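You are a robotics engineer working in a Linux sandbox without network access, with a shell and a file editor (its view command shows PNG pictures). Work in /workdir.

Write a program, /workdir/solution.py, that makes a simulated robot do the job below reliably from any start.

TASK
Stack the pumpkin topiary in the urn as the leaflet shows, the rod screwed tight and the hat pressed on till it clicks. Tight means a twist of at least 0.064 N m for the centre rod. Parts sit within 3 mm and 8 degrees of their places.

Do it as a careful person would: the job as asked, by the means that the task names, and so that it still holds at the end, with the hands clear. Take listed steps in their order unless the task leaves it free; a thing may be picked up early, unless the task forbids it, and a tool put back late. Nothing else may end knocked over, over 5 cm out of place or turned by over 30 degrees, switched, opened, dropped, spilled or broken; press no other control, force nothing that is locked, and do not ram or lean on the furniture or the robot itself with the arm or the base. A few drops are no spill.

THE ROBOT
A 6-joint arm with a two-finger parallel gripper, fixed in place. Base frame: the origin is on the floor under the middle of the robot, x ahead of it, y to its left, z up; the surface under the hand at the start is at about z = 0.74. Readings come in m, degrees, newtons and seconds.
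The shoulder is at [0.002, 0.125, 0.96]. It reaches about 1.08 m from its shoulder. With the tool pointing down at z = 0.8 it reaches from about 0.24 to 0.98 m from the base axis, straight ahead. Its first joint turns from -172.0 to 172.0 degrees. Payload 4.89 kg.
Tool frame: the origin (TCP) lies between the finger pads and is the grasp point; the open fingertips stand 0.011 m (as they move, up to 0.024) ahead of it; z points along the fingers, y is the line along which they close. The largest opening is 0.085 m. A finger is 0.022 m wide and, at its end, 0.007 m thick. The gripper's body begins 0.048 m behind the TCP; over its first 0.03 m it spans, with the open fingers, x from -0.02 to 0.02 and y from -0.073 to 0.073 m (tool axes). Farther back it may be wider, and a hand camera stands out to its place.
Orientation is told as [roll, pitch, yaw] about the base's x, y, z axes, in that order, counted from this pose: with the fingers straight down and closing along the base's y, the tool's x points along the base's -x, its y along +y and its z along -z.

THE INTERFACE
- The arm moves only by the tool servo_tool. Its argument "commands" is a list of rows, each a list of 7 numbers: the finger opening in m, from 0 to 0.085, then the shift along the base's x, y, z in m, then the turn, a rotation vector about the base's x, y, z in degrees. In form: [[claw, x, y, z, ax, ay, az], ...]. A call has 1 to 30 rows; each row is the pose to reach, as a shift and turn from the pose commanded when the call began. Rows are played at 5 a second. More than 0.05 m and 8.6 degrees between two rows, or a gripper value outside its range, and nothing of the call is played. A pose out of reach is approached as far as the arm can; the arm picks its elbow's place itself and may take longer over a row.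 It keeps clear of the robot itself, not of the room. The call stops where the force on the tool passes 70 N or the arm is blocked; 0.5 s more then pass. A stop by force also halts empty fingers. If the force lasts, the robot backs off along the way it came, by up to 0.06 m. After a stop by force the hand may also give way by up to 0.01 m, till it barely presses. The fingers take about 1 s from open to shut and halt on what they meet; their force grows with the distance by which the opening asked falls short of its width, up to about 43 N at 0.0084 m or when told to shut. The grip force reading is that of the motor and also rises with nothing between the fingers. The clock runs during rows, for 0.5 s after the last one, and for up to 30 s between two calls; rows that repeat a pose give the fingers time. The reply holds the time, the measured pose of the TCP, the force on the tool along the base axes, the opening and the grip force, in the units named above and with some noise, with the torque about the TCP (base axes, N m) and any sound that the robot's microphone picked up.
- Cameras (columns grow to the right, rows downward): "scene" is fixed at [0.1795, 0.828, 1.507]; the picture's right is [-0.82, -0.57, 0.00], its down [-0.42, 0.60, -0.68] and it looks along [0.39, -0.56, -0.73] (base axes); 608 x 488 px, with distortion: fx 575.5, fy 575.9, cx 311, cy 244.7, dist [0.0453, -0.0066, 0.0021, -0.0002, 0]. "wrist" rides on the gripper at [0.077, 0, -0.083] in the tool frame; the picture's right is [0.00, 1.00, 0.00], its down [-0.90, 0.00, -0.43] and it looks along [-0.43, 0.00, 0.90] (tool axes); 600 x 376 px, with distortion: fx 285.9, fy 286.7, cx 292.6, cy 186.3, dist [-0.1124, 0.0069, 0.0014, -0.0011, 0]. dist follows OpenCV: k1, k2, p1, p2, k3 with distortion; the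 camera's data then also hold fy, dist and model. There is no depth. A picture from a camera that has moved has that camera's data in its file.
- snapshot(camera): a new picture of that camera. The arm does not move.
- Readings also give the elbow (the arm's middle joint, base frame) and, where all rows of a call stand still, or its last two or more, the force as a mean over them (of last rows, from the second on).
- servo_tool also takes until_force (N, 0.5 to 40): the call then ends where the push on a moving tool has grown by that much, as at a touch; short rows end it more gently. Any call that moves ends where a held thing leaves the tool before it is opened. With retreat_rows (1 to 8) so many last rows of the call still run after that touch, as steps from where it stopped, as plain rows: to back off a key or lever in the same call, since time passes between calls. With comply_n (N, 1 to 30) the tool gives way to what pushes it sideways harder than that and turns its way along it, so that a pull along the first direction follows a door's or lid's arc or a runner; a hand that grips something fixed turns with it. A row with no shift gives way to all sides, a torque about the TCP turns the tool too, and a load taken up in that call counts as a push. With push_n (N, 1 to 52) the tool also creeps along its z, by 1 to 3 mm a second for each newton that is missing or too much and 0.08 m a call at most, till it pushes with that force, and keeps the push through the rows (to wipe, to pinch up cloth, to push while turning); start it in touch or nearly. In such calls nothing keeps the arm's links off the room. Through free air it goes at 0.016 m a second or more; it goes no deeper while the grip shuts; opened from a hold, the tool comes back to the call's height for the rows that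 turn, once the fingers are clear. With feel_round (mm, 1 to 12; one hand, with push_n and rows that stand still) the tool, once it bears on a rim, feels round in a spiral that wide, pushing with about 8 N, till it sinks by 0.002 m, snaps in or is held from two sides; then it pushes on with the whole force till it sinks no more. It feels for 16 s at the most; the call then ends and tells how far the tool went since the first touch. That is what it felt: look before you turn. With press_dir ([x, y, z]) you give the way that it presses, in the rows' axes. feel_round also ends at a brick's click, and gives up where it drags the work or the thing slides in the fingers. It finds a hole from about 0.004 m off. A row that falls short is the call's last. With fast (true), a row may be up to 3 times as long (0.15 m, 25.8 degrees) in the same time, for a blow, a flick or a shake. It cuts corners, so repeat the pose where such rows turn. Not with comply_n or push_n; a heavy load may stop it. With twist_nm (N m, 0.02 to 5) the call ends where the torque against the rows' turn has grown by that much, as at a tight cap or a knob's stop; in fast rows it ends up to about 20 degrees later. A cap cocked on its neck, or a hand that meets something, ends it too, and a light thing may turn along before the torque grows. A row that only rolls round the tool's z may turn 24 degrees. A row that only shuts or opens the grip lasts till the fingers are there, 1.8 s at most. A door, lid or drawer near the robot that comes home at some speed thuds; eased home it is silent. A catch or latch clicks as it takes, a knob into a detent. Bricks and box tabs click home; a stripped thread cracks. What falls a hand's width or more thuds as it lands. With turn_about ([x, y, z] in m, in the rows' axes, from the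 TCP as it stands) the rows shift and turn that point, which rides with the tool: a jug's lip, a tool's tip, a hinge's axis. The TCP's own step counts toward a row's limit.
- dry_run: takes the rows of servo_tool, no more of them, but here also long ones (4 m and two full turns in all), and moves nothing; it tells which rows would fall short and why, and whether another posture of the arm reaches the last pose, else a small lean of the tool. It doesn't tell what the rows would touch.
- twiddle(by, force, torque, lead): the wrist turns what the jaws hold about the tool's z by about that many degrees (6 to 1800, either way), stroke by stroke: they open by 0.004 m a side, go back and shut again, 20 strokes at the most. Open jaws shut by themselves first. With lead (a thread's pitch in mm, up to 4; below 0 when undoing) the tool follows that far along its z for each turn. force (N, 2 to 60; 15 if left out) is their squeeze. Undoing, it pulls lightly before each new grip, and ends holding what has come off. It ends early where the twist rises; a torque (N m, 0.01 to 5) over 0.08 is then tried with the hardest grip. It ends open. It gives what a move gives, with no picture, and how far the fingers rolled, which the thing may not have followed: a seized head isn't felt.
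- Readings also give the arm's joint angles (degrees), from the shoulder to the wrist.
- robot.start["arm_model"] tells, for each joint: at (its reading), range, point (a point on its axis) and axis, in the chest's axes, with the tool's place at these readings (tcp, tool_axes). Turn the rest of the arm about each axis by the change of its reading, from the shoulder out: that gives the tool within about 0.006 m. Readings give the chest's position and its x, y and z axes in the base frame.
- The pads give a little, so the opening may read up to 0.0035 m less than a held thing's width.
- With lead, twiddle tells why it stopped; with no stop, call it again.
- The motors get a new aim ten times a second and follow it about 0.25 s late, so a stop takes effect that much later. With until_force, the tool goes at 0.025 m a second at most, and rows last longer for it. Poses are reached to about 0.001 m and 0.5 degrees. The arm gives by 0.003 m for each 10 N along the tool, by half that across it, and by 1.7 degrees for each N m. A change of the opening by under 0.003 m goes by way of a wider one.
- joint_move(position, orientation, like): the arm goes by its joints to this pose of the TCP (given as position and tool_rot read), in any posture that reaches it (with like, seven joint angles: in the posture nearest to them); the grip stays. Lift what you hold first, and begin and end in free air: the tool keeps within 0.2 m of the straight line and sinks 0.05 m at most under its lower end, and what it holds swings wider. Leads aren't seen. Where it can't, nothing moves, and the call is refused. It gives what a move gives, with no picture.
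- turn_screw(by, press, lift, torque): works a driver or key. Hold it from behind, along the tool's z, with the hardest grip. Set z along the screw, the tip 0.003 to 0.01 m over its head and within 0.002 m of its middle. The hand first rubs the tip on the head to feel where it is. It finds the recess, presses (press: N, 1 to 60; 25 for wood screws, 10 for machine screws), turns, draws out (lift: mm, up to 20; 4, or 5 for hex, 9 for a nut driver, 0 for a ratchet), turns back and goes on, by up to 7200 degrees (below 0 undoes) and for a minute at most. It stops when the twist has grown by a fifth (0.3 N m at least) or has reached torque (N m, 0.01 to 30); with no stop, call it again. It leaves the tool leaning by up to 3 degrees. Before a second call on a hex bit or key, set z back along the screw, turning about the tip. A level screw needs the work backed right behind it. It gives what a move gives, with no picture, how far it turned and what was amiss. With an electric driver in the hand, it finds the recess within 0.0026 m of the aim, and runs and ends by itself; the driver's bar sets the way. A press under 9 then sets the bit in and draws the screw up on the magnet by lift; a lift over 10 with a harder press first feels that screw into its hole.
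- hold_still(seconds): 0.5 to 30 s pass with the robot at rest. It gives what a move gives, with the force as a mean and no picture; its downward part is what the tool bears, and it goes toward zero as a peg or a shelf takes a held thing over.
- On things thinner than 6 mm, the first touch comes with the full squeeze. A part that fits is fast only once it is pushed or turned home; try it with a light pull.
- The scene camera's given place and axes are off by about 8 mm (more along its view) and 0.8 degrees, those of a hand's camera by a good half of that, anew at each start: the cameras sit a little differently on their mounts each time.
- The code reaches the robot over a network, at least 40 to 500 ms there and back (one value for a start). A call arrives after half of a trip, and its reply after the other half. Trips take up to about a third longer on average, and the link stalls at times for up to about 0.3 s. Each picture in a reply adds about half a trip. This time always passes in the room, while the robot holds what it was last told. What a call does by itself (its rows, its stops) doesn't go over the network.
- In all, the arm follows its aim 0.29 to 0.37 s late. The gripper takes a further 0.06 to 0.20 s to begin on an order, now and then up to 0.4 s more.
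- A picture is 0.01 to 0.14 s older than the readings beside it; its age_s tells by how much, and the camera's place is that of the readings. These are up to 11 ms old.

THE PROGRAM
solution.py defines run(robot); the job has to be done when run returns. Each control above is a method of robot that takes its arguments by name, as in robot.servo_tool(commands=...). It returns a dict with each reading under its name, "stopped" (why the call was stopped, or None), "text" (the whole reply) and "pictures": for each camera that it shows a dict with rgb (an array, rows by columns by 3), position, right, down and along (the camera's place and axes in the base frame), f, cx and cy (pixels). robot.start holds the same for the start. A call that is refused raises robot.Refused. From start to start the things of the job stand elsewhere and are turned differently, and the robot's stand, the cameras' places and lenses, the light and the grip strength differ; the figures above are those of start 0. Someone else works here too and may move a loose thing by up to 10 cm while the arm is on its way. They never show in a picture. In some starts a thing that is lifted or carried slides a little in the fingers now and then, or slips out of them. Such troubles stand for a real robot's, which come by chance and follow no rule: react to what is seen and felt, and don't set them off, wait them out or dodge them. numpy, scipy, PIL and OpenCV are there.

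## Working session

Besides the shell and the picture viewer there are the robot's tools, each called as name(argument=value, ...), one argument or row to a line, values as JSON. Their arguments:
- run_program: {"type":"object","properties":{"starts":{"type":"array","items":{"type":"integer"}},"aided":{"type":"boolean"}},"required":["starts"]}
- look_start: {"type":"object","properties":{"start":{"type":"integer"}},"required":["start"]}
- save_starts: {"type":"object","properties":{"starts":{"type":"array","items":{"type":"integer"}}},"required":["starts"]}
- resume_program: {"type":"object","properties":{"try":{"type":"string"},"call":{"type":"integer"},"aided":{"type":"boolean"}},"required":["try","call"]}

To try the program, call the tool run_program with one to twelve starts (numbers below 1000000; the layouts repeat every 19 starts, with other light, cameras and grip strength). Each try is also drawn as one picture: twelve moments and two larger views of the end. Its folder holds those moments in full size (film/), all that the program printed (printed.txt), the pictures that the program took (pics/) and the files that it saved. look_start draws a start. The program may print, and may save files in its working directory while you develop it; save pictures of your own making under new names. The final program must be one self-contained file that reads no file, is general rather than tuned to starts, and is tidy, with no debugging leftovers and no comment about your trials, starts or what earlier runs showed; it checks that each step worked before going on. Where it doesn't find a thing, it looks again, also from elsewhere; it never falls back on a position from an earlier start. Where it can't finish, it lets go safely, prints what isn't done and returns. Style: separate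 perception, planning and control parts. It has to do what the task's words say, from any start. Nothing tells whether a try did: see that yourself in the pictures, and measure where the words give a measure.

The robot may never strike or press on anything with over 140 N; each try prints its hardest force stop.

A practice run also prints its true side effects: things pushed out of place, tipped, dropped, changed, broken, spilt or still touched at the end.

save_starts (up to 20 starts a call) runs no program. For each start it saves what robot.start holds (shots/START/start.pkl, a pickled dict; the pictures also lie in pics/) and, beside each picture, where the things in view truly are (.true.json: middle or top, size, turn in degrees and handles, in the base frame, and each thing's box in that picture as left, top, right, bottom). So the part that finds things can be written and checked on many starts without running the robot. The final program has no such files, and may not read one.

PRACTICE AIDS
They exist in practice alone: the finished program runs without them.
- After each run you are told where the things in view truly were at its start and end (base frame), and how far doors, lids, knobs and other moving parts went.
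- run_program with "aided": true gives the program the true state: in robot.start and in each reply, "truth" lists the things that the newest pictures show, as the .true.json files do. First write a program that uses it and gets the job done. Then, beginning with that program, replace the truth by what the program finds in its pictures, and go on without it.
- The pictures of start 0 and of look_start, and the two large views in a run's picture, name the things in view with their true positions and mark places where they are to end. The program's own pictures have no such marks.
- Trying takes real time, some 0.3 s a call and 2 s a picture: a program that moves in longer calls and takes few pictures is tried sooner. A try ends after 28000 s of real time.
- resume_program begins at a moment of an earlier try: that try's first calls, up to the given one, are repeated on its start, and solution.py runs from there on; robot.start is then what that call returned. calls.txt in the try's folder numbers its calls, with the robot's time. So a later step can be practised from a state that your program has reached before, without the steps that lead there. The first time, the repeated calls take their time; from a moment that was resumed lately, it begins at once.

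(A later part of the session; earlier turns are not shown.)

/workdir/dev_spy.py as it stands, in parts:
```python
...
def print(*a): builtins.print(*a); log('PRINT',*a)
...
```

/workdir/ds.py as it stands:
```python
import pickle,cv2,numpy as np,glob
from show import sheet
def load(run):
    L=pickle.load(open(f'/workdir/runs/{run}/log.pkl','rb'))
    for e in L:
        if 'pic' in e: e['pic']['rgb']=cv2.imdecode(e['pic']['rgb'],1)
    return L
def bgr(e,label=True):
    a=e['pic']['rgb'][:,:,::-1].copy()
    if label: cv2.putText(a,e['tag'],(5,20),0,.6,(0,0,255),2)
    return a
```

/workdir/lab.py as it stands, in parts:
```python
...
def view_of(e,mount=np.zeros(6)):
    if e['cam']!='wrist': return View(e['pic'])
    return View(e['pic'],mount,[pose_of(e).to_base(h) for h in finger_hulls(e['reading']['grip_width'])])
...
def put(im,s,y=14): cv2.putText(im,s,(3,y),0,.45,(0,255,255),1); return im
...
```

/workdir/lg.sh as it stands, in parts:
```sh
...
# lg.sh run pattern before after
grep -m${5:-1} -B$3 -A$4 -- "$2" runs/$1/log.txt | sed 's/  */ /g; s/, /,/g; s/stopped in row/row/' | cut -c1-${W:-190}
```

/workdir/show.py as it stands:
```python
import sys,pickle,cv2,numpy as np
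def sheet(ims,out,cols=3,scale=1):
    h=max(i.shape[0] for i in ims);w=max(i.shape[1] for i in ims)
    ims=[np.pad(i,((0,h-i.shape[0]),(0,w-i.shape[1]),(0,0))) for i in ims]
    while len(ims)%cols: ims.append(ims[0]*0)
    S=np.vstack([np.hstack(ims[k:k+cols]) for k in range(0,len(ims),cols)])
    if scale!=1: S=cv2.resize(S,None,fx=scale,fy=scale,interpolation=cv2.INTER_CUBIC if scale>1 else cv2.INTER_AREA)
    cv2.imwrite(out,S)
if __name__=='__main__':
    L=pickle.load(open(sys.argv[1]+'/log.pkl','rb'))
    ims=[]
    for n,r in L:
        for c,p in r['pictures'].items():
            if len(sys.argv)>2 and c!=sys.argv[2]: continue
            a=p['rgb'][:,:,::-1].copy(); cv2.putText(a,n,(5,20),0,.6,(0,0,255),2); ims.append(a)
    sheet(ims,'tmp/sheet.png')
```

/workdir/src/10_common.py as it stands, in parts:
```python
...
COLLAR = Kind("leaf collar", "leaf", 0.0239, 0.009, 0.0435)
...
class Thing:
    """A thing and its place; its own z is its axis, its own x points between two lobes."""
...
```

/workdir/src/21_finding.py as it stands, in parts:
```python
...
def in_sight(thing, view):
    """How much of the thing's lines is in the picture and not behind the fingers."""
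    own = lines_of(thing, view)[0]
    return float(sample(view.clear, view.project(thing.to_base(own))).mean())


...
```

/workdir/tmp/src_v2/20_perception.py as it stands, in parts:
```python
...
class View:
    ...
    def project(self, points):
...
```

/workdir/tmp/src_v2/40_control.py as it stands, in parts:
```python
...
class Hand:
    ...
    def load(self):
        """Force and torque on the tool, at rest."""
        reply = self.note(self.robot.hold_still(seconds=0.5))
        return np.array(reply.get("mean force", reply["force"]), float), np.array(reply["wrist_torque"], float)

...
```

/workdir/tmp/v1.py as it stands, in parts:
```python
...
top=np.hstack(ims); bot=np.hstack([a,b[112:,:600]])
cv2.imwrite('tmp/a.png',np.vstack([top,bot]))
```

run_program(
  starts=[0,1,5,6,7,9,10,12],
  aided=true,
)

```text
start 0: the program ran to its end; ended at 642 s after 485 calls; force stops 0; side effects: none; picture: runs/032_start0/film.png
truly, at the start (base frame, m): granite urn middle [0.598, 0.268, 0.781], turned 44.0 degrees; large bored pumpkin middle [0.387, 0.292, 0.76], turned 104.0 degrees; leaf collar middle [0.535, 0.598, 0.744], turned -42.0 degrees; medium bored pumpkin middle [0.559, 0.11, 0.761], turned -59.0 degrees; leaf collar middle [0.616, 0.473, 0.748], turned 74.0 degrees; small bored pumpkin middle [0.661, 0.119, 0.759], turned 178.0 degrees; centre rod middle [0.635, 0.415, 0.814], turned -90.0 degrees; witch hat middle [0.401, 0.508, 0.768], turned 54.0 degrees; trimming tray middle [0.58, 0.45, 0.752], turned -90.0 degrees
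truly, at the end (base frame, m): granite urn middle [0.598, 0.268, 0.781], turned 44.0 degrees; large bored pumpkin middle [0.387, 0.292, 0.76], turned 104.0 degrees; leaf collar middle [0.535, 0.598, 0.744], turned -42.0 degrees; medium bored pumpkin middle [0.559, 0.11, 0.761], turned -59.0 degrees; leaf collar middle [0.696, 0.424, 0.762], turned -94.0 degrees; small bored pumpkin middle [0.661, 0.119, 0.759], turned 178.0 degrees; centre rod middle [0.64, 0.4, 0.814], turned -101.0 degrees; witch hat middle [0.401, 0.508, 0.768], turned 54.0 degrees; purple t-shirt middle [0.732, -0.155, 0.776], its own corners (two of the hem, then the upper outer ends) [[0.732, -0.075, 0.742], [0.743, -0.148, 0.742], [0.64, -0.202, 0.741], [0.815, -0.1, 0.741]], the middle of its top edge [0.719, -0.237, 0.745], 19% lying open; pumpkin tray middle [0.593, 0.073, 0.746], turned -93.0 degrees
0 [([0.616, 0.473, 0.748], 0)] ok tilt [0, 0]
1 [([0.639, 0.479, 0.748], 0)] ok tilt [0, 0]
2 [([0.596, 0.433, 0.748], 0)] ok tilt [0, 0]
3 [([0.604, 0.461, 0.748], 0)] ok tilt [0, 0]
4 [([0.6, 0.436, 0.748], 0)] ok tilt [2, 0]
5 [([0.607, 0.415, 0.75], 3)] ok tilt [2, 0]
Trying again: the leaf collar is no longer where it was.
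6 [([0.608, 0.437, 0.748], 0)] ok tilt [0, 0]
Trying again: the fingers shut to 12 mm, which does not suit the leaf collar.
Trying again: the leaf collar is not to be seen.
Trying again: the leaf collar is not to be seen.
Trying again: the leaf collar is not to be seen.
Trying again: the leaf collar is not to be seen.
Trying again: the leaf collar is not to be seen.
7 [([0.695, 0.425, 0.753], 24)] FAILED

start 1: the program ran to its end; ended at 360 s after 334 calls; force stops 0; side effects: tp collar is still touched; picture: runs/032_start1/film.png
truly, at the start (base frame, m): granite urn middle [0.249, -0.553, 0.781], turned -60.0 degrees; large bored pumpkin middle [0.122, -0.604, 0.764], turned -82.0 degrees; leaf collar middle [0.315, -0.724, 0.744], turned 64.0 degrees; medium bored pumpkin middle [-0.076, -0.597, 0.757], turned -6.0 degrees; leaf collar middle [0.434, -0.661, 0.748], turned 47.0 degrees; small bored pumpkin middle [0.132, -0.722, 0.759], turned 113.0 degrees; centre rod middle [0.415, -0.735, 0.814], turned -180.0 degrees; witch hat middle [0.222, -0.786, 0.768], turned -56.0 degrees; pumpkin tray middle [0.07, -0.68, 0.746], turned -180.0 degrees
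truly, at the end (base frame, m): granite urn middle [0.249, -0.553, 0.781], turned -60.0 degrees; large bored pumpkin middle [0.122, -0.604, 0.764], turned -82.0 degrees; leaf collar middle [0.25, -0.556, 0.848], turned -152.0 degrees; medium bored pumpkin middle [-0.076, -0.597, 0.757], turned -6.0 degrees; leaf collar middle [0.434, -0.661, 0.748], turned 47.0 degrees; small bored pumpkin middle [0.132, -0.722, 0.759], turned 113.0 degrees; centre rod middle [0.415, -0.735, 0.814], turned -180.0 degrees; witch hat middle [0.222, -0.786, 0.768], turned -56.0 degrees; pumpkin tray middle [0.07, -0.68, 0.746], turned -180.0 degrees; trimming tray middle [0.45, -0.68, 0.752], turned -180.0 degrees; topiary leaflet middle [0.217, -0.951, 0.873], turned -178.0 degrees
0 [([0.315, -0.724, 0.744], 0)] ok tilt [0, 0]
1 [([0.236, -0.692, 0.744], 0)] ok tilt [0, 0]
2 [([0.311, -0.708, 0.744], 0)] ok tilt [1, 0]
3 [([0.278, -0.675, 0.744], 0)] ok tilt [0, 0]
4 [([0.326, -0.713, 0.744], 0)] ok tilt [0, 0]
5 [([0.342, -0.687, 0.744], 0)] ok tilt [0, 0]
6 [([0.338, -0.689, 0.744], 0)] ok tilt [0, 0]
7 [([0.308, -0.726, 0.744], 0)] ok tilt [0, 0]
8 [([0.323, -0.675, 0.744], 0)] ok tilt [0, 0]

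start 5: the program crashed; ended at 76 s after 60 calls; force stops 0; side effects: none; picture: runs/032_start5/film.png
truly, at the start (base frame, m): granite urn middle [0.352, -0.608, 0.781], turned -178.0 degrees; large bored pumpkin middle [0.326, -0.435, 0.76], turned 129.0 degrees; leaf collar middle [0.55, -0.764, 0.744], turned -179.0 degrees; medium bored pumpkin middle [0.209, -0.583, 0.761], turned -23.0 degrees; leaf collar middle [0.437, -0.505, 0.744], turned -102.0 degrees; small bored pumpkin middle [0.165, -0.704, 0.759], turned 30.0 degrees; centre rod middle [0.53, -0.672, 0.814], turned 175.0 degrees; witch hat middle [0.415, -0.756, 0.768], turned 124.0 degrees
truly, at the end (base frame, m): granite urn middle [0.352, -0.608, 0.781], turned -178.0 degrees; large bored pumpkin middle [0.326, -0.435, 0.76], turned 129.0 degrees; leaf collar middle [0.339, -0.685, 0.753], turned -132.0 degrees; medium bored pumpkin middle [0.209, -0.583, 0.761], turned -23.0 degrees; leaf collar middle [0.437, -0.505, 0.744], turned -102.0 degrees; small bored pumpkin middle [0.165, -0.704, 0.759], turned 30.0 degrees; centre rod middle [0.53, -0.672, 0.814], turned 175.0 degrees; witch hat middle [0.415, -0.756, 0.768], turned 124.0 degrees; trimming tray middle [0.569, -0.62, 0.752], turned 175.0 degrees; topiary leaflet middle [0.433, -0.916, 0.873], turned 178.0 degrees; pumpkin tray middle [0.16, -0.626, 0.746], turned -164.0 degrees; orange t-shirt middle [0.775, -0.778, 0.776], its own corners (two of the hem, then the upper outer ends) [[0.695, -0.778, 0.742], [0.768, -0.767, 0.742], [0.822, -0.87, 0.741], [0.72, -0.695, 0.741]], the middle of its top edge [0.857, -0.791, 0.745], 20% lying open
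0 [([0.55, -0.764, 0.744], 0)] ok tilt [1, 0]
Traceback (most recent call last):
  File "solution.py", line 1839, in run
    try: _run(SPY)
         ~~~~^^^^^
  File "solution.py", line 1871, in _run
    job.go(start.raised(HOVER+.01)); p=hand.pose
    ~~~~~~^^^^^^^^^^^^^^^^^^^^^^^^^
  File "solution.py", line 1444, in go
    self.hand.follow(self.planner.path(goal))
    ~~~~~~~~~~~~~~~~^^^^^^^^^^^^^^^^^^^^^^^^^
  File "solution.py", line 1345, in follow
    stopped = self.play(poses + poses[-1:])
  File "solution.py", line 1319, in play
    stopped = self.note(self.robot.servo_tool(commands=self.rows([poses[k] for k in chunk]), **options))["stopped"]
              ~~~~~~~~~^^^^^^^^^^^^^^^^^^^^^^^^^^^^^^^^^^^^^^^^^^^^^^^^^^^^^^^^^^^^^^^^^^^^^^^^^^^^^^^^^
  File "solution.py", line 1305, in note
    raise Trouble(f"the {name} slipped out of the fingers")
<run_path>.Trouble: the leaf collar slipped out of the fingers

start 6: the program ran to its end; ended at 153 s after 145 calls; force stops 0; side effects: none; picture: runs/032_start6/film.png
truly, at the start (base frame, m): granite urn middle [0.66, 0.241, 0.781], turned 87.0 degrees; large bored pumpkin middle [0.77, -0.005, 0.76], turned -89.0 degrees; leaf collar middle [0.55, 0.24, 0.744], turned 120.0 degrees; medium bored pumpkin middle [0.76, 0.133, 0.757], turned 23.0 degrees; leaf collar middle [0.544, 0.516, 0.744], turned 93.0 degrees; small bored pumpkin middle [0.549, 0.164, 0.755], turned 42.0 degrees; centre rod middle [0.69, 0.374, 0.814], turned -89.0 degrees; witch hat middle [0.692, 0.448, 0.772], turned -18.0 degrees
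truly, at the end (base frame, m): granite urn middle [0.66, 0.241, 0.781], turned 87.0 degrees; large bored pumpkin middle [0.77, -0.005, 0.76], turned -89.0 degrees; leaf collar middle [0.55, 0.24, 0.744], turned 120.0 degrees; medium bored pumpkin middle [0.76, 0.133, 0.757], turned 23.0 degrees; leaf collar middle [0.549, 0.474, 0.756], turned 100.0 degrees; small bored pumpkin middle [0.549, 0.164, 0.755], turned 42.0 degrees; centre rod middle [0.692, 0.372, 0.814], turned -89.0 degrees; witch hat middle [0.693, 0.446, 0.772], turned -18.0 degrees; trimming tray middle [0.636, 0.406, 0.752], turned -89.0 degrees; orange t-shirt middle [0.778, 0.625, 0.776], its own corners (two of the hem, then the upper outer ends) [[0.778, 0.545, 0.742], [0.767, 0.618, 0.742], [0.87, 0.672, 0.741], [0.695, 0.57, 0.741]], the middle of its top edge [0.791, 0.707, 0.745], 20% lying open; topiary leaflet middle [0.917, 0.213, 0.873], turned -89.0 degrees
0 [([0.544, 0.516, 0.744], 0)] ok tilt [0, 0]
Trying again: there is no room to set the centre rod on its place.
Trying again: there is no room to set the centre rod on its place.
Trying again: there is no room to set the centre rod on its place.
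Trying again: there is no room to set the centre rod on its place.
Trying again: there is no room to set the centre rod on its place.
Trying again: there is no room to set the centre rod on its place.
1 [([0.544, 0.472, 0.756], 0)] FAILED

start 7: the program ran to its end; ended at 403 s after 386 calls; force stops 0; side effects: none; picture: runs/032_start7/film.png
truly, at the start (base frame, m): granite urn middle [0.687, 0.415, 0.781], turned -169.0 degrees; large bored pumpkin middle [0.679, 0.228, 0.765], turned -13.0 degrees; leaf collar middle [0.545, 0.482, 0.744], turned 18.0 degrees; medium bored pumpkin middle [0.402, 0.379, 0.757], turned 157.0 degrees; leaf collar middle [0.472, 0.754, 0.744], turned 79.0 degrees; small bored pumpkin middle [0.517, 0.327, 0.755], turned 51.0 degrees; centre rod middle [0.635, 0.565, 0.814], turned -90.0 degrees; witch hat middle [0.635, 0.632, 0.772], turned 132.0 degrees; pumpkin tray middle [0.597, 0.205, 0.746], turned -100.0 degrees; topiary leaflet middle [0.875, 0.41, 0.873], turned -90.0 degrees; purple t-shirt middle [0.732, -0.005, 0.776], its own corners (two of the hem, then the upper outer ends) [[0.732, 0.075, 0.742], [0.743, 0.002, 0.742], [0.64, -0.052, 0.741], [0.815, 0.05, 0.741]], the middle of its top edge [0.719, -0.087, 0.745], 19% lying open; trimming tray middle [0.58, 0.6, 0.752], turned -90.0 degrees
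truly, at the end (base frame, m): granite urn middle [0.687, 0.415, 0.781], turned -169.0 degrees; large bored pumpkin middle [0.679, 0.228, 0.765], turned -13.0 degrees; leaf collar middle [0.603, 0.432, 0.762], turned -82.0 degrees; medium bored pumpkin middle [0.402, 0.379, 0.757], turned 157.0 degrees; leaf collar middle [0.472, 0.754, 0.744], turned 79.0 degrees; small bored pumpkin middle [0.517, 0.327, 0.755], turned 51.0 degrees; centre rod middle [0.635, 0.565, 0.814], turned -90.0 degrees; witch hat middle [0.635, 0.632, 0.772], turned 132.0 degrees; purple t-shirt middle [0.732, -0.005, 0.776], its own corners (two of the hem, then the upper outer ends) [[0.732, 0.075, 0.742], [0.743, 0.002, 0.742], [0.64, -0.052, 0.741], [0.815, 0.05, 0.741]], the middle of its top edge [0.719, -0.087, 0.745], 19% lying open; pumpkin tray middle [0.597, 0.205, 0.746], turned -100.0 degrees
Trying again: the fingers shut to 0 mm, which does not suit the leaf collar.
0 [([0.545, 0.482, 0.744], 0)] ok tilt [0, 0]
Trying again: the leaf collar had to be moved to get the right hold on it.
1 [([0.593, 0.491, 0.744], 0)] ok tilt [0, 0]
2 [([0.573, 0.412, 0.744], 0)] ok tilt [0, 0]
Trying again: the leaf collar is not to be seen.
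Trying again: the leaf collar is not to be seen.
Trying again: the leaf collar is not to be seen.
Trying again: the leaf collar is not to be seen.
Trying again: the leaf collar is not to be seen.
Trying again: the leaf collar is not to be seen.
3 [([0.603, 0.432, 0.762], 90)] FAILED

start 9: the program ran to its end; ended at 375 s after 314 calls; force stops 0; side effects: tp collar is still touched; picture: runs/032_start9/film.png
truly, at the start (base frame, m): granite urn middle [0.38, -0.617, 0.781], turned 176.0 degrees; large bored pumpkin middle [0.286, -0.45, 0.76], turned -131.0 degrees; leaf collar middle [0.381, -0.466, 0.744], turned -87.0 degrees; medium bored pumpkin middle [0.326, -0.763, 0.757], turned 69.0 degrees; leaf collar middle [0.567, -0.632, 0.748], turned -109.0 degrees; small bored pumpkin middle [0.149, -0.501, 0.755], turned 169.0 degrees; centre rod middle [0.521, -0.68, 0.814], turned 179.0 degrees; witch hat middle [0.467, -0.775, 0.768], turned 110.0 degrees
truly, at the end (base frame, m): granite urn middle [0.38, -0.617, 0.781], turned 176.0 degrees; large bored pumpkin middle [0.286, -0.45, 0.76], turned -131.0 degrees; leaf collar middle [0.381, -0.466, 0.744], turned -87.0 degrees; medium bored pumpkin middle [0.326, -0.763, 0.757], turned 69.0 degrees; leaf collar middle [0.379, -0.617, 0.846], turned 174.0 degrees; small bored pumpkin middle [0.149, -0.501, 0.755], turned 169.0 degrees; centre rod middle [0.514, -0.693, 0.814], turned -172.0 degrees; witch hat middle [0.467, -0.775, 0.768], turned 110.0 degrees; trimming tray middle [0.549, -0.638, 0.752], turned 179.0 degrees; pumpkin tray middle [0.165, -0.646, 0.746], turned 174.0 degrees; topiary leaflet middle [0.36, -0.925, 0.873], turned -180.0 degrees; orange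 t-shirt middle [0.775, -0.778, 0.776], its own corners (two of the hem, then the upper outer ends) [[0.695, -0.778, 0.742], [0.768, -0.767, 0.742], [0.822, -0.87, 0.741], [0.72, -0.695, 0.741]], the middle of its top edge [0.857, -0.791, 0.745], 20% lying open
0 [([0.567, -0.632, 0.748], 0)] ok tilt [3, 0]
1 [([0.495, -0.615, 0.748], 0)] ok tilt [0, 0]
2 [([0.531, -0.66, 0.75], 3)] ok tilt [1, 0]
3 [([0.532, -0.603, 0.748], 0)] ok tilt [0, 0]
4 [([0.512, -0.652, 0.748], 0)] ok tilt [0, 0]
5 [([0.547, -0.593, 0.748], 0)] ok tilt [2, 0]
6 [([0.57, -0.635, 0.748], 0)] ok tilt [0, 0]
7 [([0.545, -0.609, 0.748], 0)] ok tilt [0, 0]
8 [([0.561, -0.628, 0.748], 0)] ok tilt [0, 0]

start 10: the program ran to its end; ended at 172 s after 177 calls; force stops 0; side effects: none; picture: runs/032_start10/film.png
truly, at the start (base frame, m): granite urn middle [0.561, 0.272, 0.781], turned -149.0 degrees; large bored pumpkin middle [0.713, 0.157, 0.76], turned -95.0 degrees; leaf collar middle [0.544, 0.411, 0.748], turned -112.0 degrees; medium bored pumpkin middle [0.559, 0.076, 0.761], turned -38.0 degrees; leaf collar middle [0.702, 0.314, 0.744], turned -88.0 degrees; small bored pumpkin middle [0.412, 0.247, 0.755], turned -31.0 degrees; centre rod middle [0.635, 0.415, 0.814], turned -90.0 degrees; witch hat middle [0.478, 0.598, 0.768], turned -3.0 degrees; trimming tray middle [0.58, 0.45, 0.752], turned -90.0 degrees
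truly, at the end (base frame, m): granite urn middle [0.561, 0.272, 0.781], turned -149.0 degrees; large bored pumpkin middle [0.713, 0.157, 0.76], turned -95.0 degrees; leaf collar middle [0.513, 0.347, 0.751], turned -6.0 degrees; medium bored pumpkin middle [0.559, 0.076, 0.761], turned -38.0 degrees; leaf collar middle [0.702, 0.314, 0.744], turned -88.0 degrees; small bored pumpkin middle [0.412, 0.247, 0.755], turned -31.0 degrees; centre rod middle [0.635, 0.415, 0.814], turned -90.0 degrees; witch hat middle [0.478, 0.598, 0.768], turned -3.0 degrees; trimming tray middle [0.58, 0.45, 0.752], turned -90.0 degrees; pumpkin tray middle [0.58, 0.07, 0.746], turned -90.0 degrees; topiary leaflet middle [0.863, 0.237, 0.873], turned -90.0 degrees; orange t-shirt middle [0.728, 0.675, 0.776], its own corners (two of the hem, then the upper outer ends) [[0.728, 0.595, 0.742], [0.717, 0.668, 0.742], [0.82, 0.722, 0.741], [0.645, 0.62, 0.741]], the middle of its top edge [0.741, 0.757, 0.745], 20% lying open
0 [([0.544, 0.411, 0.748], 0)] ok tilt [0, 0]
1 [([0.544, 0.413, 0.748], 0)] ok tilt [0, 0]
2 [([0.529, 0.4, 0.748], 0)] ok tilt [1, 0]
Trying again: the fingers cannot get at the leaf collar.
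Trying again: the fingers cannot get at the leaf collar.
Trying again: the fingers cannot get at the leaf collar.
Trying again: the fingers cannot get at the leaf collar.
Trying again: the fingers cannot get at the leaf collar.
Trying again: the fingers cannot get at the leaf collar.
3 [([0.513, 0.347, 0.751], 17)] FAILED

start 12: the program ran to its end; ended at 342 s after 359 calls; force stops 0; side effects: none; picture: runs/032_start12/film.png
truly, at the start (base frame, m): granite urn middle [0.355, -0.569, 0.781], turned 62.0 degrees; large bored pumpkin middle [0.227, -0.773, 0.76], turned -157.0 degrees; leaf collar middle [0.32, -0.761, 0.744], turned -161.0 degrees; medium bored pumpkin middle [0.125, -0.552, 0.761], turned -107.0 degrees; leaf collar middle [0.591, -0.619, 0.748], turned 90.0 degrees; small bored pumpkin middle [0.234, -0.548, 0.759], turned 91.0 degrees; centre rod middle [0.515, -0.685, 0.814], turned -180.0 degrees; witch hat middle [0.442, -0.76, 0.768], turned -135.0 degrees; purple t-shirt middle [-0.055, -0.782, 0.776], its own corners (two of the hem, then the upper outer ends) [[0.025, -0.782, 0.742], [-0.048, -0.793, 0.742], [-0.102, -0.69, 0.741], [0.0, -0.865, 0.741]], the middle of its top edge [-0.137, -0.769, 0.745], 19% lying open; pumpkin tray middle [0.176, -0.629, 0.746], turned 180.0 degrees
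truly, at the end (base frame, m): granite urn middle [0.355, -0.569, 0.781], turned 62.0 degrees; large bored pumpkin middle [0.227, -0.773, 0.76], turned -157.0 degrees; leaf collar middle [0.32, -0.761, 0.744], turned -161.0 degrees; medium bored pumpkin middle [0.125, -0.552, 0.761], turned -107.0 degrees; leaf collar middle [0.602, -0.557, 0.753], turned -65.0 degrees; small bored pumpkin middle [0.234, -0.548, 0.759], turned 91.0 degrees; centre rod middle [0.508, -0.693, 0.814], turned -174.0 degrees; witch hat middle [0.44, -0.763, 0.768], turned -137.0 degrees; trimming tray middle [0.543, -0.638, 0.752], turned 180.0 degrees; orange t-shirt middle [0.775, -0.778, 0.776], its own corners (two of the hem, then the upper outer ends) [[0.695, -0.778, 0.742], [0.768, -0.767, 0.742], [0.822, -0.87, 0.741], [0.72, -0.695, 0.741]], the middle of its top edge [0.857, -0.791, 0.745], 20% lying open; topiary leaflet middle [0.36, -0.925, 0.873], turned -180.0 degrees; pumpkin tray middle [0.176, -0.629, 0.746], turned 180.0 degrees
0 [([0.591, -0.619, 0.748], 0)] ok tilt [3, 0]
1 [([0.583, -0.628, 0.748], 0)] ok tilt [0, 0]
2 [([0.591, -0.616, 0.748], 0)] ok tilt [5, 0]
3 [([0.554, -0.626, 0.748], 0)] ok tilt [2, 0]
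4 [([0.533, -0.622, 0.748], 0)] ok tilt [6, 0]
5 [([0.591, -0.615, 0.748], 0)] ok tilt [5, 0]
Trying again: the leaf collar slipped out of the fingers.
6 [([0.574, -0.587, 0.748], 0)] ok tilt [179, 0]
Trying again: the fingers cannot get at the leaf collar.
Trying again: the fingers cannot get at the leaf collar.
Trying again: the fingers cannot get at the leaf collar.
Trying again: the fingers cannot get at the leaf collar.
Trying again: the fingers cannot get at the leaf collar.
Trying again: the fingers cannot get at the leaf collar.
7 [([0.602, -0.557, 0.753], 11)] FAILED
```

```bash
cd /workdir; cat > tmp/v9.py <<'EOF'
exec(open('lab.py').read())
ims=[]
for k in (0,6,7,9,10,12):
    L=load(f'032_start{k}'); last=None
    for i,e in enumerate(L):
        r=[t for t in e['truth'] or [] if t['name'].startswith('centre')]
        if r:
            c=np.array(r[0]['centre'])
            if last is not None and np.linalg.norm(c-last)>.0019: print(k,'pic',i,e['tag'],((c-last)*1e3).round())
            last=c
    best=None
    for i,e in enumerate(L):
        if e['cam']!='wrist' or e['held'] is not None: continue
        for t in e['truth'] or []:
            if 'leaf' in t['name'] and (t['tilt']>10 or t['centre'][2]>.755) and t['centre'][2]<.8:
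                v=view_of(e,e['mount']); p=Thing(COLLAR,np.array(t['centre'])); d=np.linalg.norm(v.position-p.centre)
                if in_sight(p,v)>.9 and (best is None or d<best[0]-.01): best=(d,v,p,t,i)
    if best:
        d,v,p,t,i=best; c=v.project(p.centre); sc=d*286/.09*.73/286*1.0; sc=230/(0.11*286/d)
        ims.append(put(cv2.warpAffine(v.rgb[...,::-1].clip(0,255).astype(np.uint8),np.array([[sc,0,115-sc*c[0]],[0,sc,115-sc*c[1]]]),(230,230),flags=cv2.INTER_CUBIC),f"{k} #{i} t{t['tilt']} d{d:.2f}"))
print(t)
cv2.imwrite('tmp/a.png',np.hstack(ims))
EOF
python3 tmp/v9.py
```

```text
0 pic 38 end [  0. -14.   0.]
0 pic 54 end [ 5. -1.  0.]
6 pic 20 end [ 2. -2.  0.]
9 pic 17 end [-5. -6.  0.]
9 pic 33 end [-2. -7.  0.]
12 pic 17 end [-7. -8.  0.]
{'name': 'leaf collar', 'centre': [0.572, -0.621, 0.748], 'size': [0.047, 0.047, 0.009], 'yaw': -151.0, 'tilt': 180, 'foot_top_z': [0.744, 0.753]}
```

View /workdir/tmp/a.png

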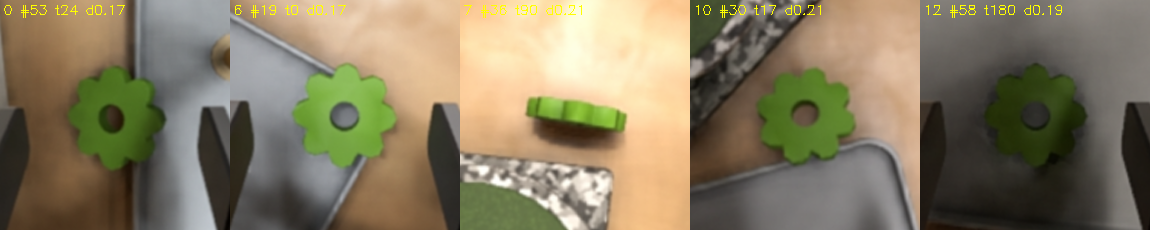

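```bash
cd /workdir; for k in 12 9; do sed 's/  */ /g; s/, /,/g; s/stopped in row/row/' runs/032_start$k/log.txt | sed -n '/PIC 12 /,/PIC 17 /p' | cut -c1-200; done; python3 - <<'EOF'
from ds import *
for k in (12,9):
    L=load(f'032_start{k}')
    for i in range(11,19): print(k,i,[(t['name'][:6],t['centre'],t['yaw']) for t in L[i]['truth'] if t['name'][:4] in('cent','trim','leaf','witc')])
EOF
```

```text
 # 40 PIC 12 wrist end
M update_parts [('centre',[0.515,-0.685]),('leaf c',[0.591,-0.619])] known 7
 . 43 end 46.9 [0.5878,-0.6186,0.8193] [-0.1,27.1,157.4] F [0.0,0.1,-0.1] T [-0.03,-0.01,0.01] g 0.0593 0.1 dry2 
 # 44 PIC 13 wrist end
M confirm leaf collar [ 0.5911 -0.6191 0.7482] tilt 0.0 sup 0.95 vis 1.00 moved [-0.1 0.4 0. ] err [ 0.1 -0.1 0.2] truetilt 0 yawerr 0.3
 . 45 end 49.4 [0.5888,-0.6187,0.7805] [-0.1,27.1,157.3] F [-0.9,0.3,-0.1] T [0.0,-0.04,-0.01] g 0.0593 0.1 
 . 46 end 50.9 [0.588,-0.6172,0.7686] [-0.1,27.1,157.3] F [0.4,-0.2,-0.4] T [0.01,0.03,-0.04] g 0.0593 0.1 
 . 47 end 52.8 [0.588,-0.6172,0.7687] [-0.1,27.1,157.3] F [-0.23,-0.14,0.36] T [0.0,0.0,-0.03] g 0.0434 36.3 
 . 48 end 54.1 [0.5877,-0.6161,0.8302] [-0.1,27.1,157.3] F [-0.2,0.0,-0.2] T [-0.01,-0.02,0.0] g 0.0434 36.6 foot 0.8053 
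 . 52 end 58.0 [0.2316,-0.5541,0.9834] [0.1,26.9,173.2] F [-0.5,0.3,-0.4] T [0.01,-0.02,0.02] g 0.0434 36.7 foot 0.9584 dry3 
 # 53 PIC 14 wrist end
M moss [ 0.3548191 -0.56957367 0.80974985] [-0. 0.3 0. ] err [-0.2 -0.6 28.7] truetilt 0 yawerr -17.0
M measure_held leaf collar [ 0.2351 -0.555 0.962 ] tilt 1.0 sup 0.97 vis 0.88 moved [ 0.1 -0.5 -0.9] err [ 0.1 0. -1. ] truetilt 0 yawerr -0.0
 . 56 end 60.5 [0.353,-0.5701,0.8673] [-0.2,27.2,173.2] F [0.3,0.7,-0.2] T [0.03,0.02,0.01] g 0.0434 36.3 foot 0.8424 dry2 
 # 57 PIC 15 wrist end
M moss [ 0.3549646 -0.56948753 0.80974985] [0.1 0.2 0. ] err [-0. -0.5 28.7] truetilt 0 yawerr -17.0
M measure_held leaf collar [ 0.3555 -0.57 0.8435] tilt 3.0 sup 0.98 vis 0.89 moved [-1. 0.5 -3.4] err [-1.5 -0. -3.5] truetilt 0 yawerr -0.5
 . 60 end 62.1 [0.3501,-0.5698,0.8701] [0.7,30.0,174.2] F [0.1,0.0,0.3] T [0.03,0.01,0.0] g 0.0434 36.3 foot 0.8419 dry2 
 # 61 PIC 16 wrist end
M moss [ 0.35509629 -0.56974624 0.80974985] [ 0.3 -0. 0. ] err [ 0.1 -0.7 28.7] truetilt 0 yawerr -17.0
M measure_held leaf collar [ 0.3537 -0.5706 0.8464] tilt 1.8 sup 0.99 vis 0.90 moved [-0. -0.5 0. ] err [-0.3 0.4 -3.6] truetilt 3 yawerr 0.1
PRINT 0 [([0.591,-0.619,0.748],0)] ok tilt [3,0]
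 . 64 end 65.4 [0.5869,-0.6186,0.8316] [0.2,27.0,157.8] F [0.0,0.3,0.0] T [0.0,0.01,0.03] g 0.0434 36.8 foot 0.8033 dry2 
 . 65 end 66.7 [0.5077,-0.6484,0.8904] [0.2,27.1,157.8] F [-0.5,0.1,-0.5] T [0.0,-0.02,-0.01] g 0.0701 0.1 
 . 66 end 68.5 [0.5077,-0.6485,0.8904] [0.2,27.0,157.8] F [-0.05,0.12,0.04] T [0.01,0.0,-0.02] g 0.0824 0.0 
CYCLE 1
 . 69 end 73.6 [0.16,-0.6225,1.0722] [0.1,15.2,-69.5] F [-0.1,0.1,0.3] T [0.01,0.02,-0.02] g 0.0853 0.1 dry2 
 # 70 PIC 17 wrist end
 # 41 PIC 12 wrist end
M update_parts [('leaf c',[0.567,-0.633]),('centre',[0.521,-0.681]),('witch ',[0.467,-0.775])] known 7
 . 44 end 63.4 [0.571,-0.6315,0.8198] [-0.2,27.3,3.1] F [0.4,-0.2,0.0] T [0.0,0.04,0.0] g 0.0591 0.0 dry2 
 # 45 PIC 13 wrist end
M confirm leaf collar [ 0.5666 -0.6331 0.7482] tilt 0.0 sup 0.90 vis 1.00 moved [-0.1 -0.3 0. ] err [-0.4 -1.1 0.2] truetilt 0 yawerr -0.3
 . 46 end 66.6 [0.5711,-0.6333,0.7791] [-0.2,27.3,3.1] F [0.0,0.8,-0.8] T [0.01,0.0,0.03] g 0.0591 0.1 
 . 47 end 68.3 [0.5693,-0.6334,0.7697] [-0.2,27.3,3.1] F [-0.8,0.1,0.0] T [0.01,0.0,0.01] g 0.0591 0.0 
 . 48 end 70.2 [0.569,-0.6326,0.7698] [-0.2,27.3,3.1] F [0.04,0.06,0.13] T [-0.03,-0.03,-0.02] g 0.0436 20.6 
 . 49 end 71.8 [0.5681,-0.6324,0.828] [-0.2,27.3,3.1] F [-0.1,0.5,0.7] T [-0.01,0.01,0.02] g 0.0436 20.8 foot 0.8019 
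 . 53 end 75.2 [0.5029,-0.5823,0.9878] [-0.2,27.2,15.7] F [0.4,0.0,-0.3] T [0.02,0.01,-0.03] g 0.0436 20.4 foot 0.9617 dry3 
 # 54 PIC 14 wrist end
M moss [ 0.38014699 -0.61743045 0.80974498] [ 0.2 -0.2 0. ] err [ 0.1 -0.4 28.7] truetilt 0 yawerr 4.0
M measure_held leaf collar [ 0.5013 -0.5833 0.964 ] tilt 2.2 sup 0.92 vis 0.90 moved [ 0.6 -0.3 -2.3] err [ 0.3 -0.3 -3. ] truetilt 0 yawerr 0.1
 . 57 end 78.4 [0.3818,-0.6182,0.8669] [-0.2,27.2,16.2] F [-0.1,-0.3,0.0] T [-0.02,0.01,0.03] g 0.0436 20.9 foot 0.8408 dry2 
 # 58 PIC 15 wrist end
M moss [ 0.37986632 -0.6172836 0.80974498] [-0.2 0.1 0. ] err [-0.1 -0.3 28.7] truetilt 0 yawerr 4.0
M measure_held leaf collar [ 0.3799 -0.6193 0.8446] tilt 2.8 sup 0.93 vis 0.90 moved [ 0.3 -0.4 -0.8] err [-0.1 -0.3 -1.4] truetilt 0 yawerr -0.3
 . 61 end 80.9 [0.3806,-0.6171,0.8689] [2.0,25.2,17.2] F [0.3,-0.2,-0.7] T [-0.01,0.04,-0.01] g 0.0436 20.6 foot 0.8420 dry2 
 # 62 PIC 16 wrist end
M moss [ 0.37981342 -0.61726921 0.80974498] [-0.2 0.1 0. ] err [-0.2 -0.3 28.7] truetilt 0 yawerr 4.0
M measure_held leaf collar [ 0.3789 -0.6176 0.8467] tilt 0.6 sup 0.93 vis 0.90 moved [-0.3 -0.4 0.2] err [-0.1 -0.6 -0.3] truetilt 3 yawerr -0.4
PRINT 0 [([0.567,-0.632,0.748],0)] ok tilt [3,0]
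 . 65 end 84.8 [0.5707,-0.6321,0.8301] [0.0,27.0,3.2] F [0.4,0.1,0.0] T [0.0,-0.01,-0.03] g 0.0436 20.9 foot 0.8033 dry2 
 . 66 end 86.7 [0.477,-0.7361,0.9289] [-0.2,26.8,3.3] F [-0.3,-0.2,-0.8] T [-0.02,-0.03,-0.02] g 0.0703 0.1 
 . 67 end 88.5 [0.477,-0.7356,0.9291] [-0.2,26.9,3.3] F [0.08,0.03,-0.08] T [0.01,0.0,0.04] g 0.0823 0.1 
CYCLE 1
 . 70 end 93.3 [0.1835,-0.673,1.0746] [0.2,15.1,-70.9] F [-0.1,0.4,0.1] T [0.01,0.0,0.02] g 0.0851 0.0 dry2 
 # 71 PIC 17 wrist end
12 11 [('leaf c', [0.32, -0.761, 0.744], -161.0), ('leaf c', [0.591, -0.619, 0.748], 90.0), ('centre', [0.515, -0.685, 0.814], -180.0), ('witch ', [0.442, -0.76, 0.768], -135.0), ('trimmi', [0.55, -0.63, 0.752], -180.0)]
12 12 [('leaf c', [0.32, -0.761, 0.744], -161.0), ('leaf c', [0.591, -0.619, 0.748], 90.0), ('centre', [0.515, -0.685, 0.814], -180.0), ('witch ', [0.442, -0.76, 0.768], -135.0), ('trimmi', [0.55, -0.63, 0.752], -180.0)]
12 13 [('leaf c', [0.591, -0.619, 0.748], 90.0), ('centre', [0.515, -0.685, 0.814], -180.0), ('witch ', [0.442, -0.76, 0.768], -135.0), ('trimmi', [0.55, -0.63, 0.752], -180.0)]
12 14 [('leaf c', [0.32, -0.761, 0.744], -161.0), ('leaf c', [0.235, -0.555, 0.963], 106.0), ('centre', [0.515, -0.685, 0.814], -180.0), ('witch ', [0.442, -0.76, 0.768], -135.0), ('trimmi', [0.55, -0.63, 0.752], -180.0)]
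12 15 [('leaf c', [0.32, -0.761, 0.744], -161.0), ('leaf c', [0.357, -0.57, 0.847], 106.0), ('centre', [0.515, -0.685, 0.814], -180.0), ('witch ', [0.442, -0.76, 0.768], -135.0), ('trimmi', [0.55, -0.63, 0.752], -180.0)]
12 16 [('leaf c', [0.32, -0.761, 0.744], -161.0), ('leaf c', [0.354, -0.571, 0.85], 106.0), ('centre', [0.515, -0.685, 0.814], -180.0), ('witch ', [0.442, -0.76, 0.768], -135.0), ('trimmi', [0.55, -0.63, 0.752], -180.0)]
12 17 [('leaf c', [0.32, -0.761, 0.744], -161.0), ('leaf c', [0.583, -0.628, 0.748], 90.0), ('centre', [0.508, -0.693, 0.814], -174.0), ('witch ', [0.44, -0.763, 0.768], -137.0)]
12 18 [('leaf c', [0.32, -0.761, 0.744], -161.0), ('centre', [0.508, -0.693, 0.814], -174.0), ('witch ', [0.44, -0.763, 0.768], -137.0), ('trimmi', [0.543, -0.638, 0.752], 180.0)]
9 11 [('leaf c', [0.381, -0.466, 0.744], -87.0), ('leaf c', [0.567, -0.632, 0.748], -109.0), ('centre', [0.521, -0.68, 0.814], 179.0), ('witch ', [0.467, -0.775, 0.768], 110.0), ('trimmi', [0.557, -0.626, 0.752], 179.0)]
9 12 [('leaf c', [0.381, -0.466, 0.744], -87.0), ('leaf c', [0.567, -0.632, 0.748], -109.0), ('centre', [0.521, -0.68, 0.814], 179.0), ('witch ', [0.467, -0.775, 0.768], 110.0), ('trimmi', [0.557, -0.626, 0.752], 179.0)]
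9 13 [('leaf c', [0.381, -0.466, 0.744], -87.0), ('leaf c', [0.567, -0.632, 0.748], -109.0), ('centre', [0.521, -0.68, 0.814], 179.0), ('witch ', [0.467, -0.775, 0.768], 110.0), ('trimmi', [0.557, -0.626, 0.752], 179.0)]
9 14 [('leaf c', [0.381, -0.466, 0.744], -87.0), ('leaf c', [0.501, -0.583, 0.967], -97.0), ('centre', [0.521, -0.68, 0.814], 179.0), ('witch ', [0.467, -0.775, 0.768], 110.0), ('trimmi', [0.557, -0.626, 0.752], 179.0)]
9 15 [('leaf c', [0.381, -0.466, 0.744], -87.0), ('leaf c', [0.38, -0.619, 0.846], -96.0), ('centre', [0.521, -0.68, 0.814], 179.0), ('witch ', [0.467, -0.775, 0.768], 110.0), ('trimmi', [0.557, -0.626, 0.752], 179.0)]
9 16 [('leaf c', [0.381, -0.466, 0.744], -87.0), ('leaf c', [0.379, -0.617, 0.847], -96.0), ('centre', [0.521, -0.68, 0.814], 179.0), ('witch ', [0.467, -0.775, 0.768], 110.0), ('trimmi', [0.557, -0.626, 0.752], 179.0)]
9 17 [('leaf c', [0.381, -0.466, 0.744], -87.0), ('leaf c', [0.495, -0.615, 0.748], 108.0), ('centre', [0.516, -0.686, 0.814], -180.0)]
9 18 [('leaf c', [0.381, -0.466, 0.744], -87.0), ('leaf c', [0.495, -0.615, 0.748], 108.0), ('centre', [0.516, -0.686, 0.814], -180.0), ('witch ', [0.467, -0.775, 0.768], 110.0), ('trimmi', [0.552, -0.632, 0.752], 179.0)]
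```

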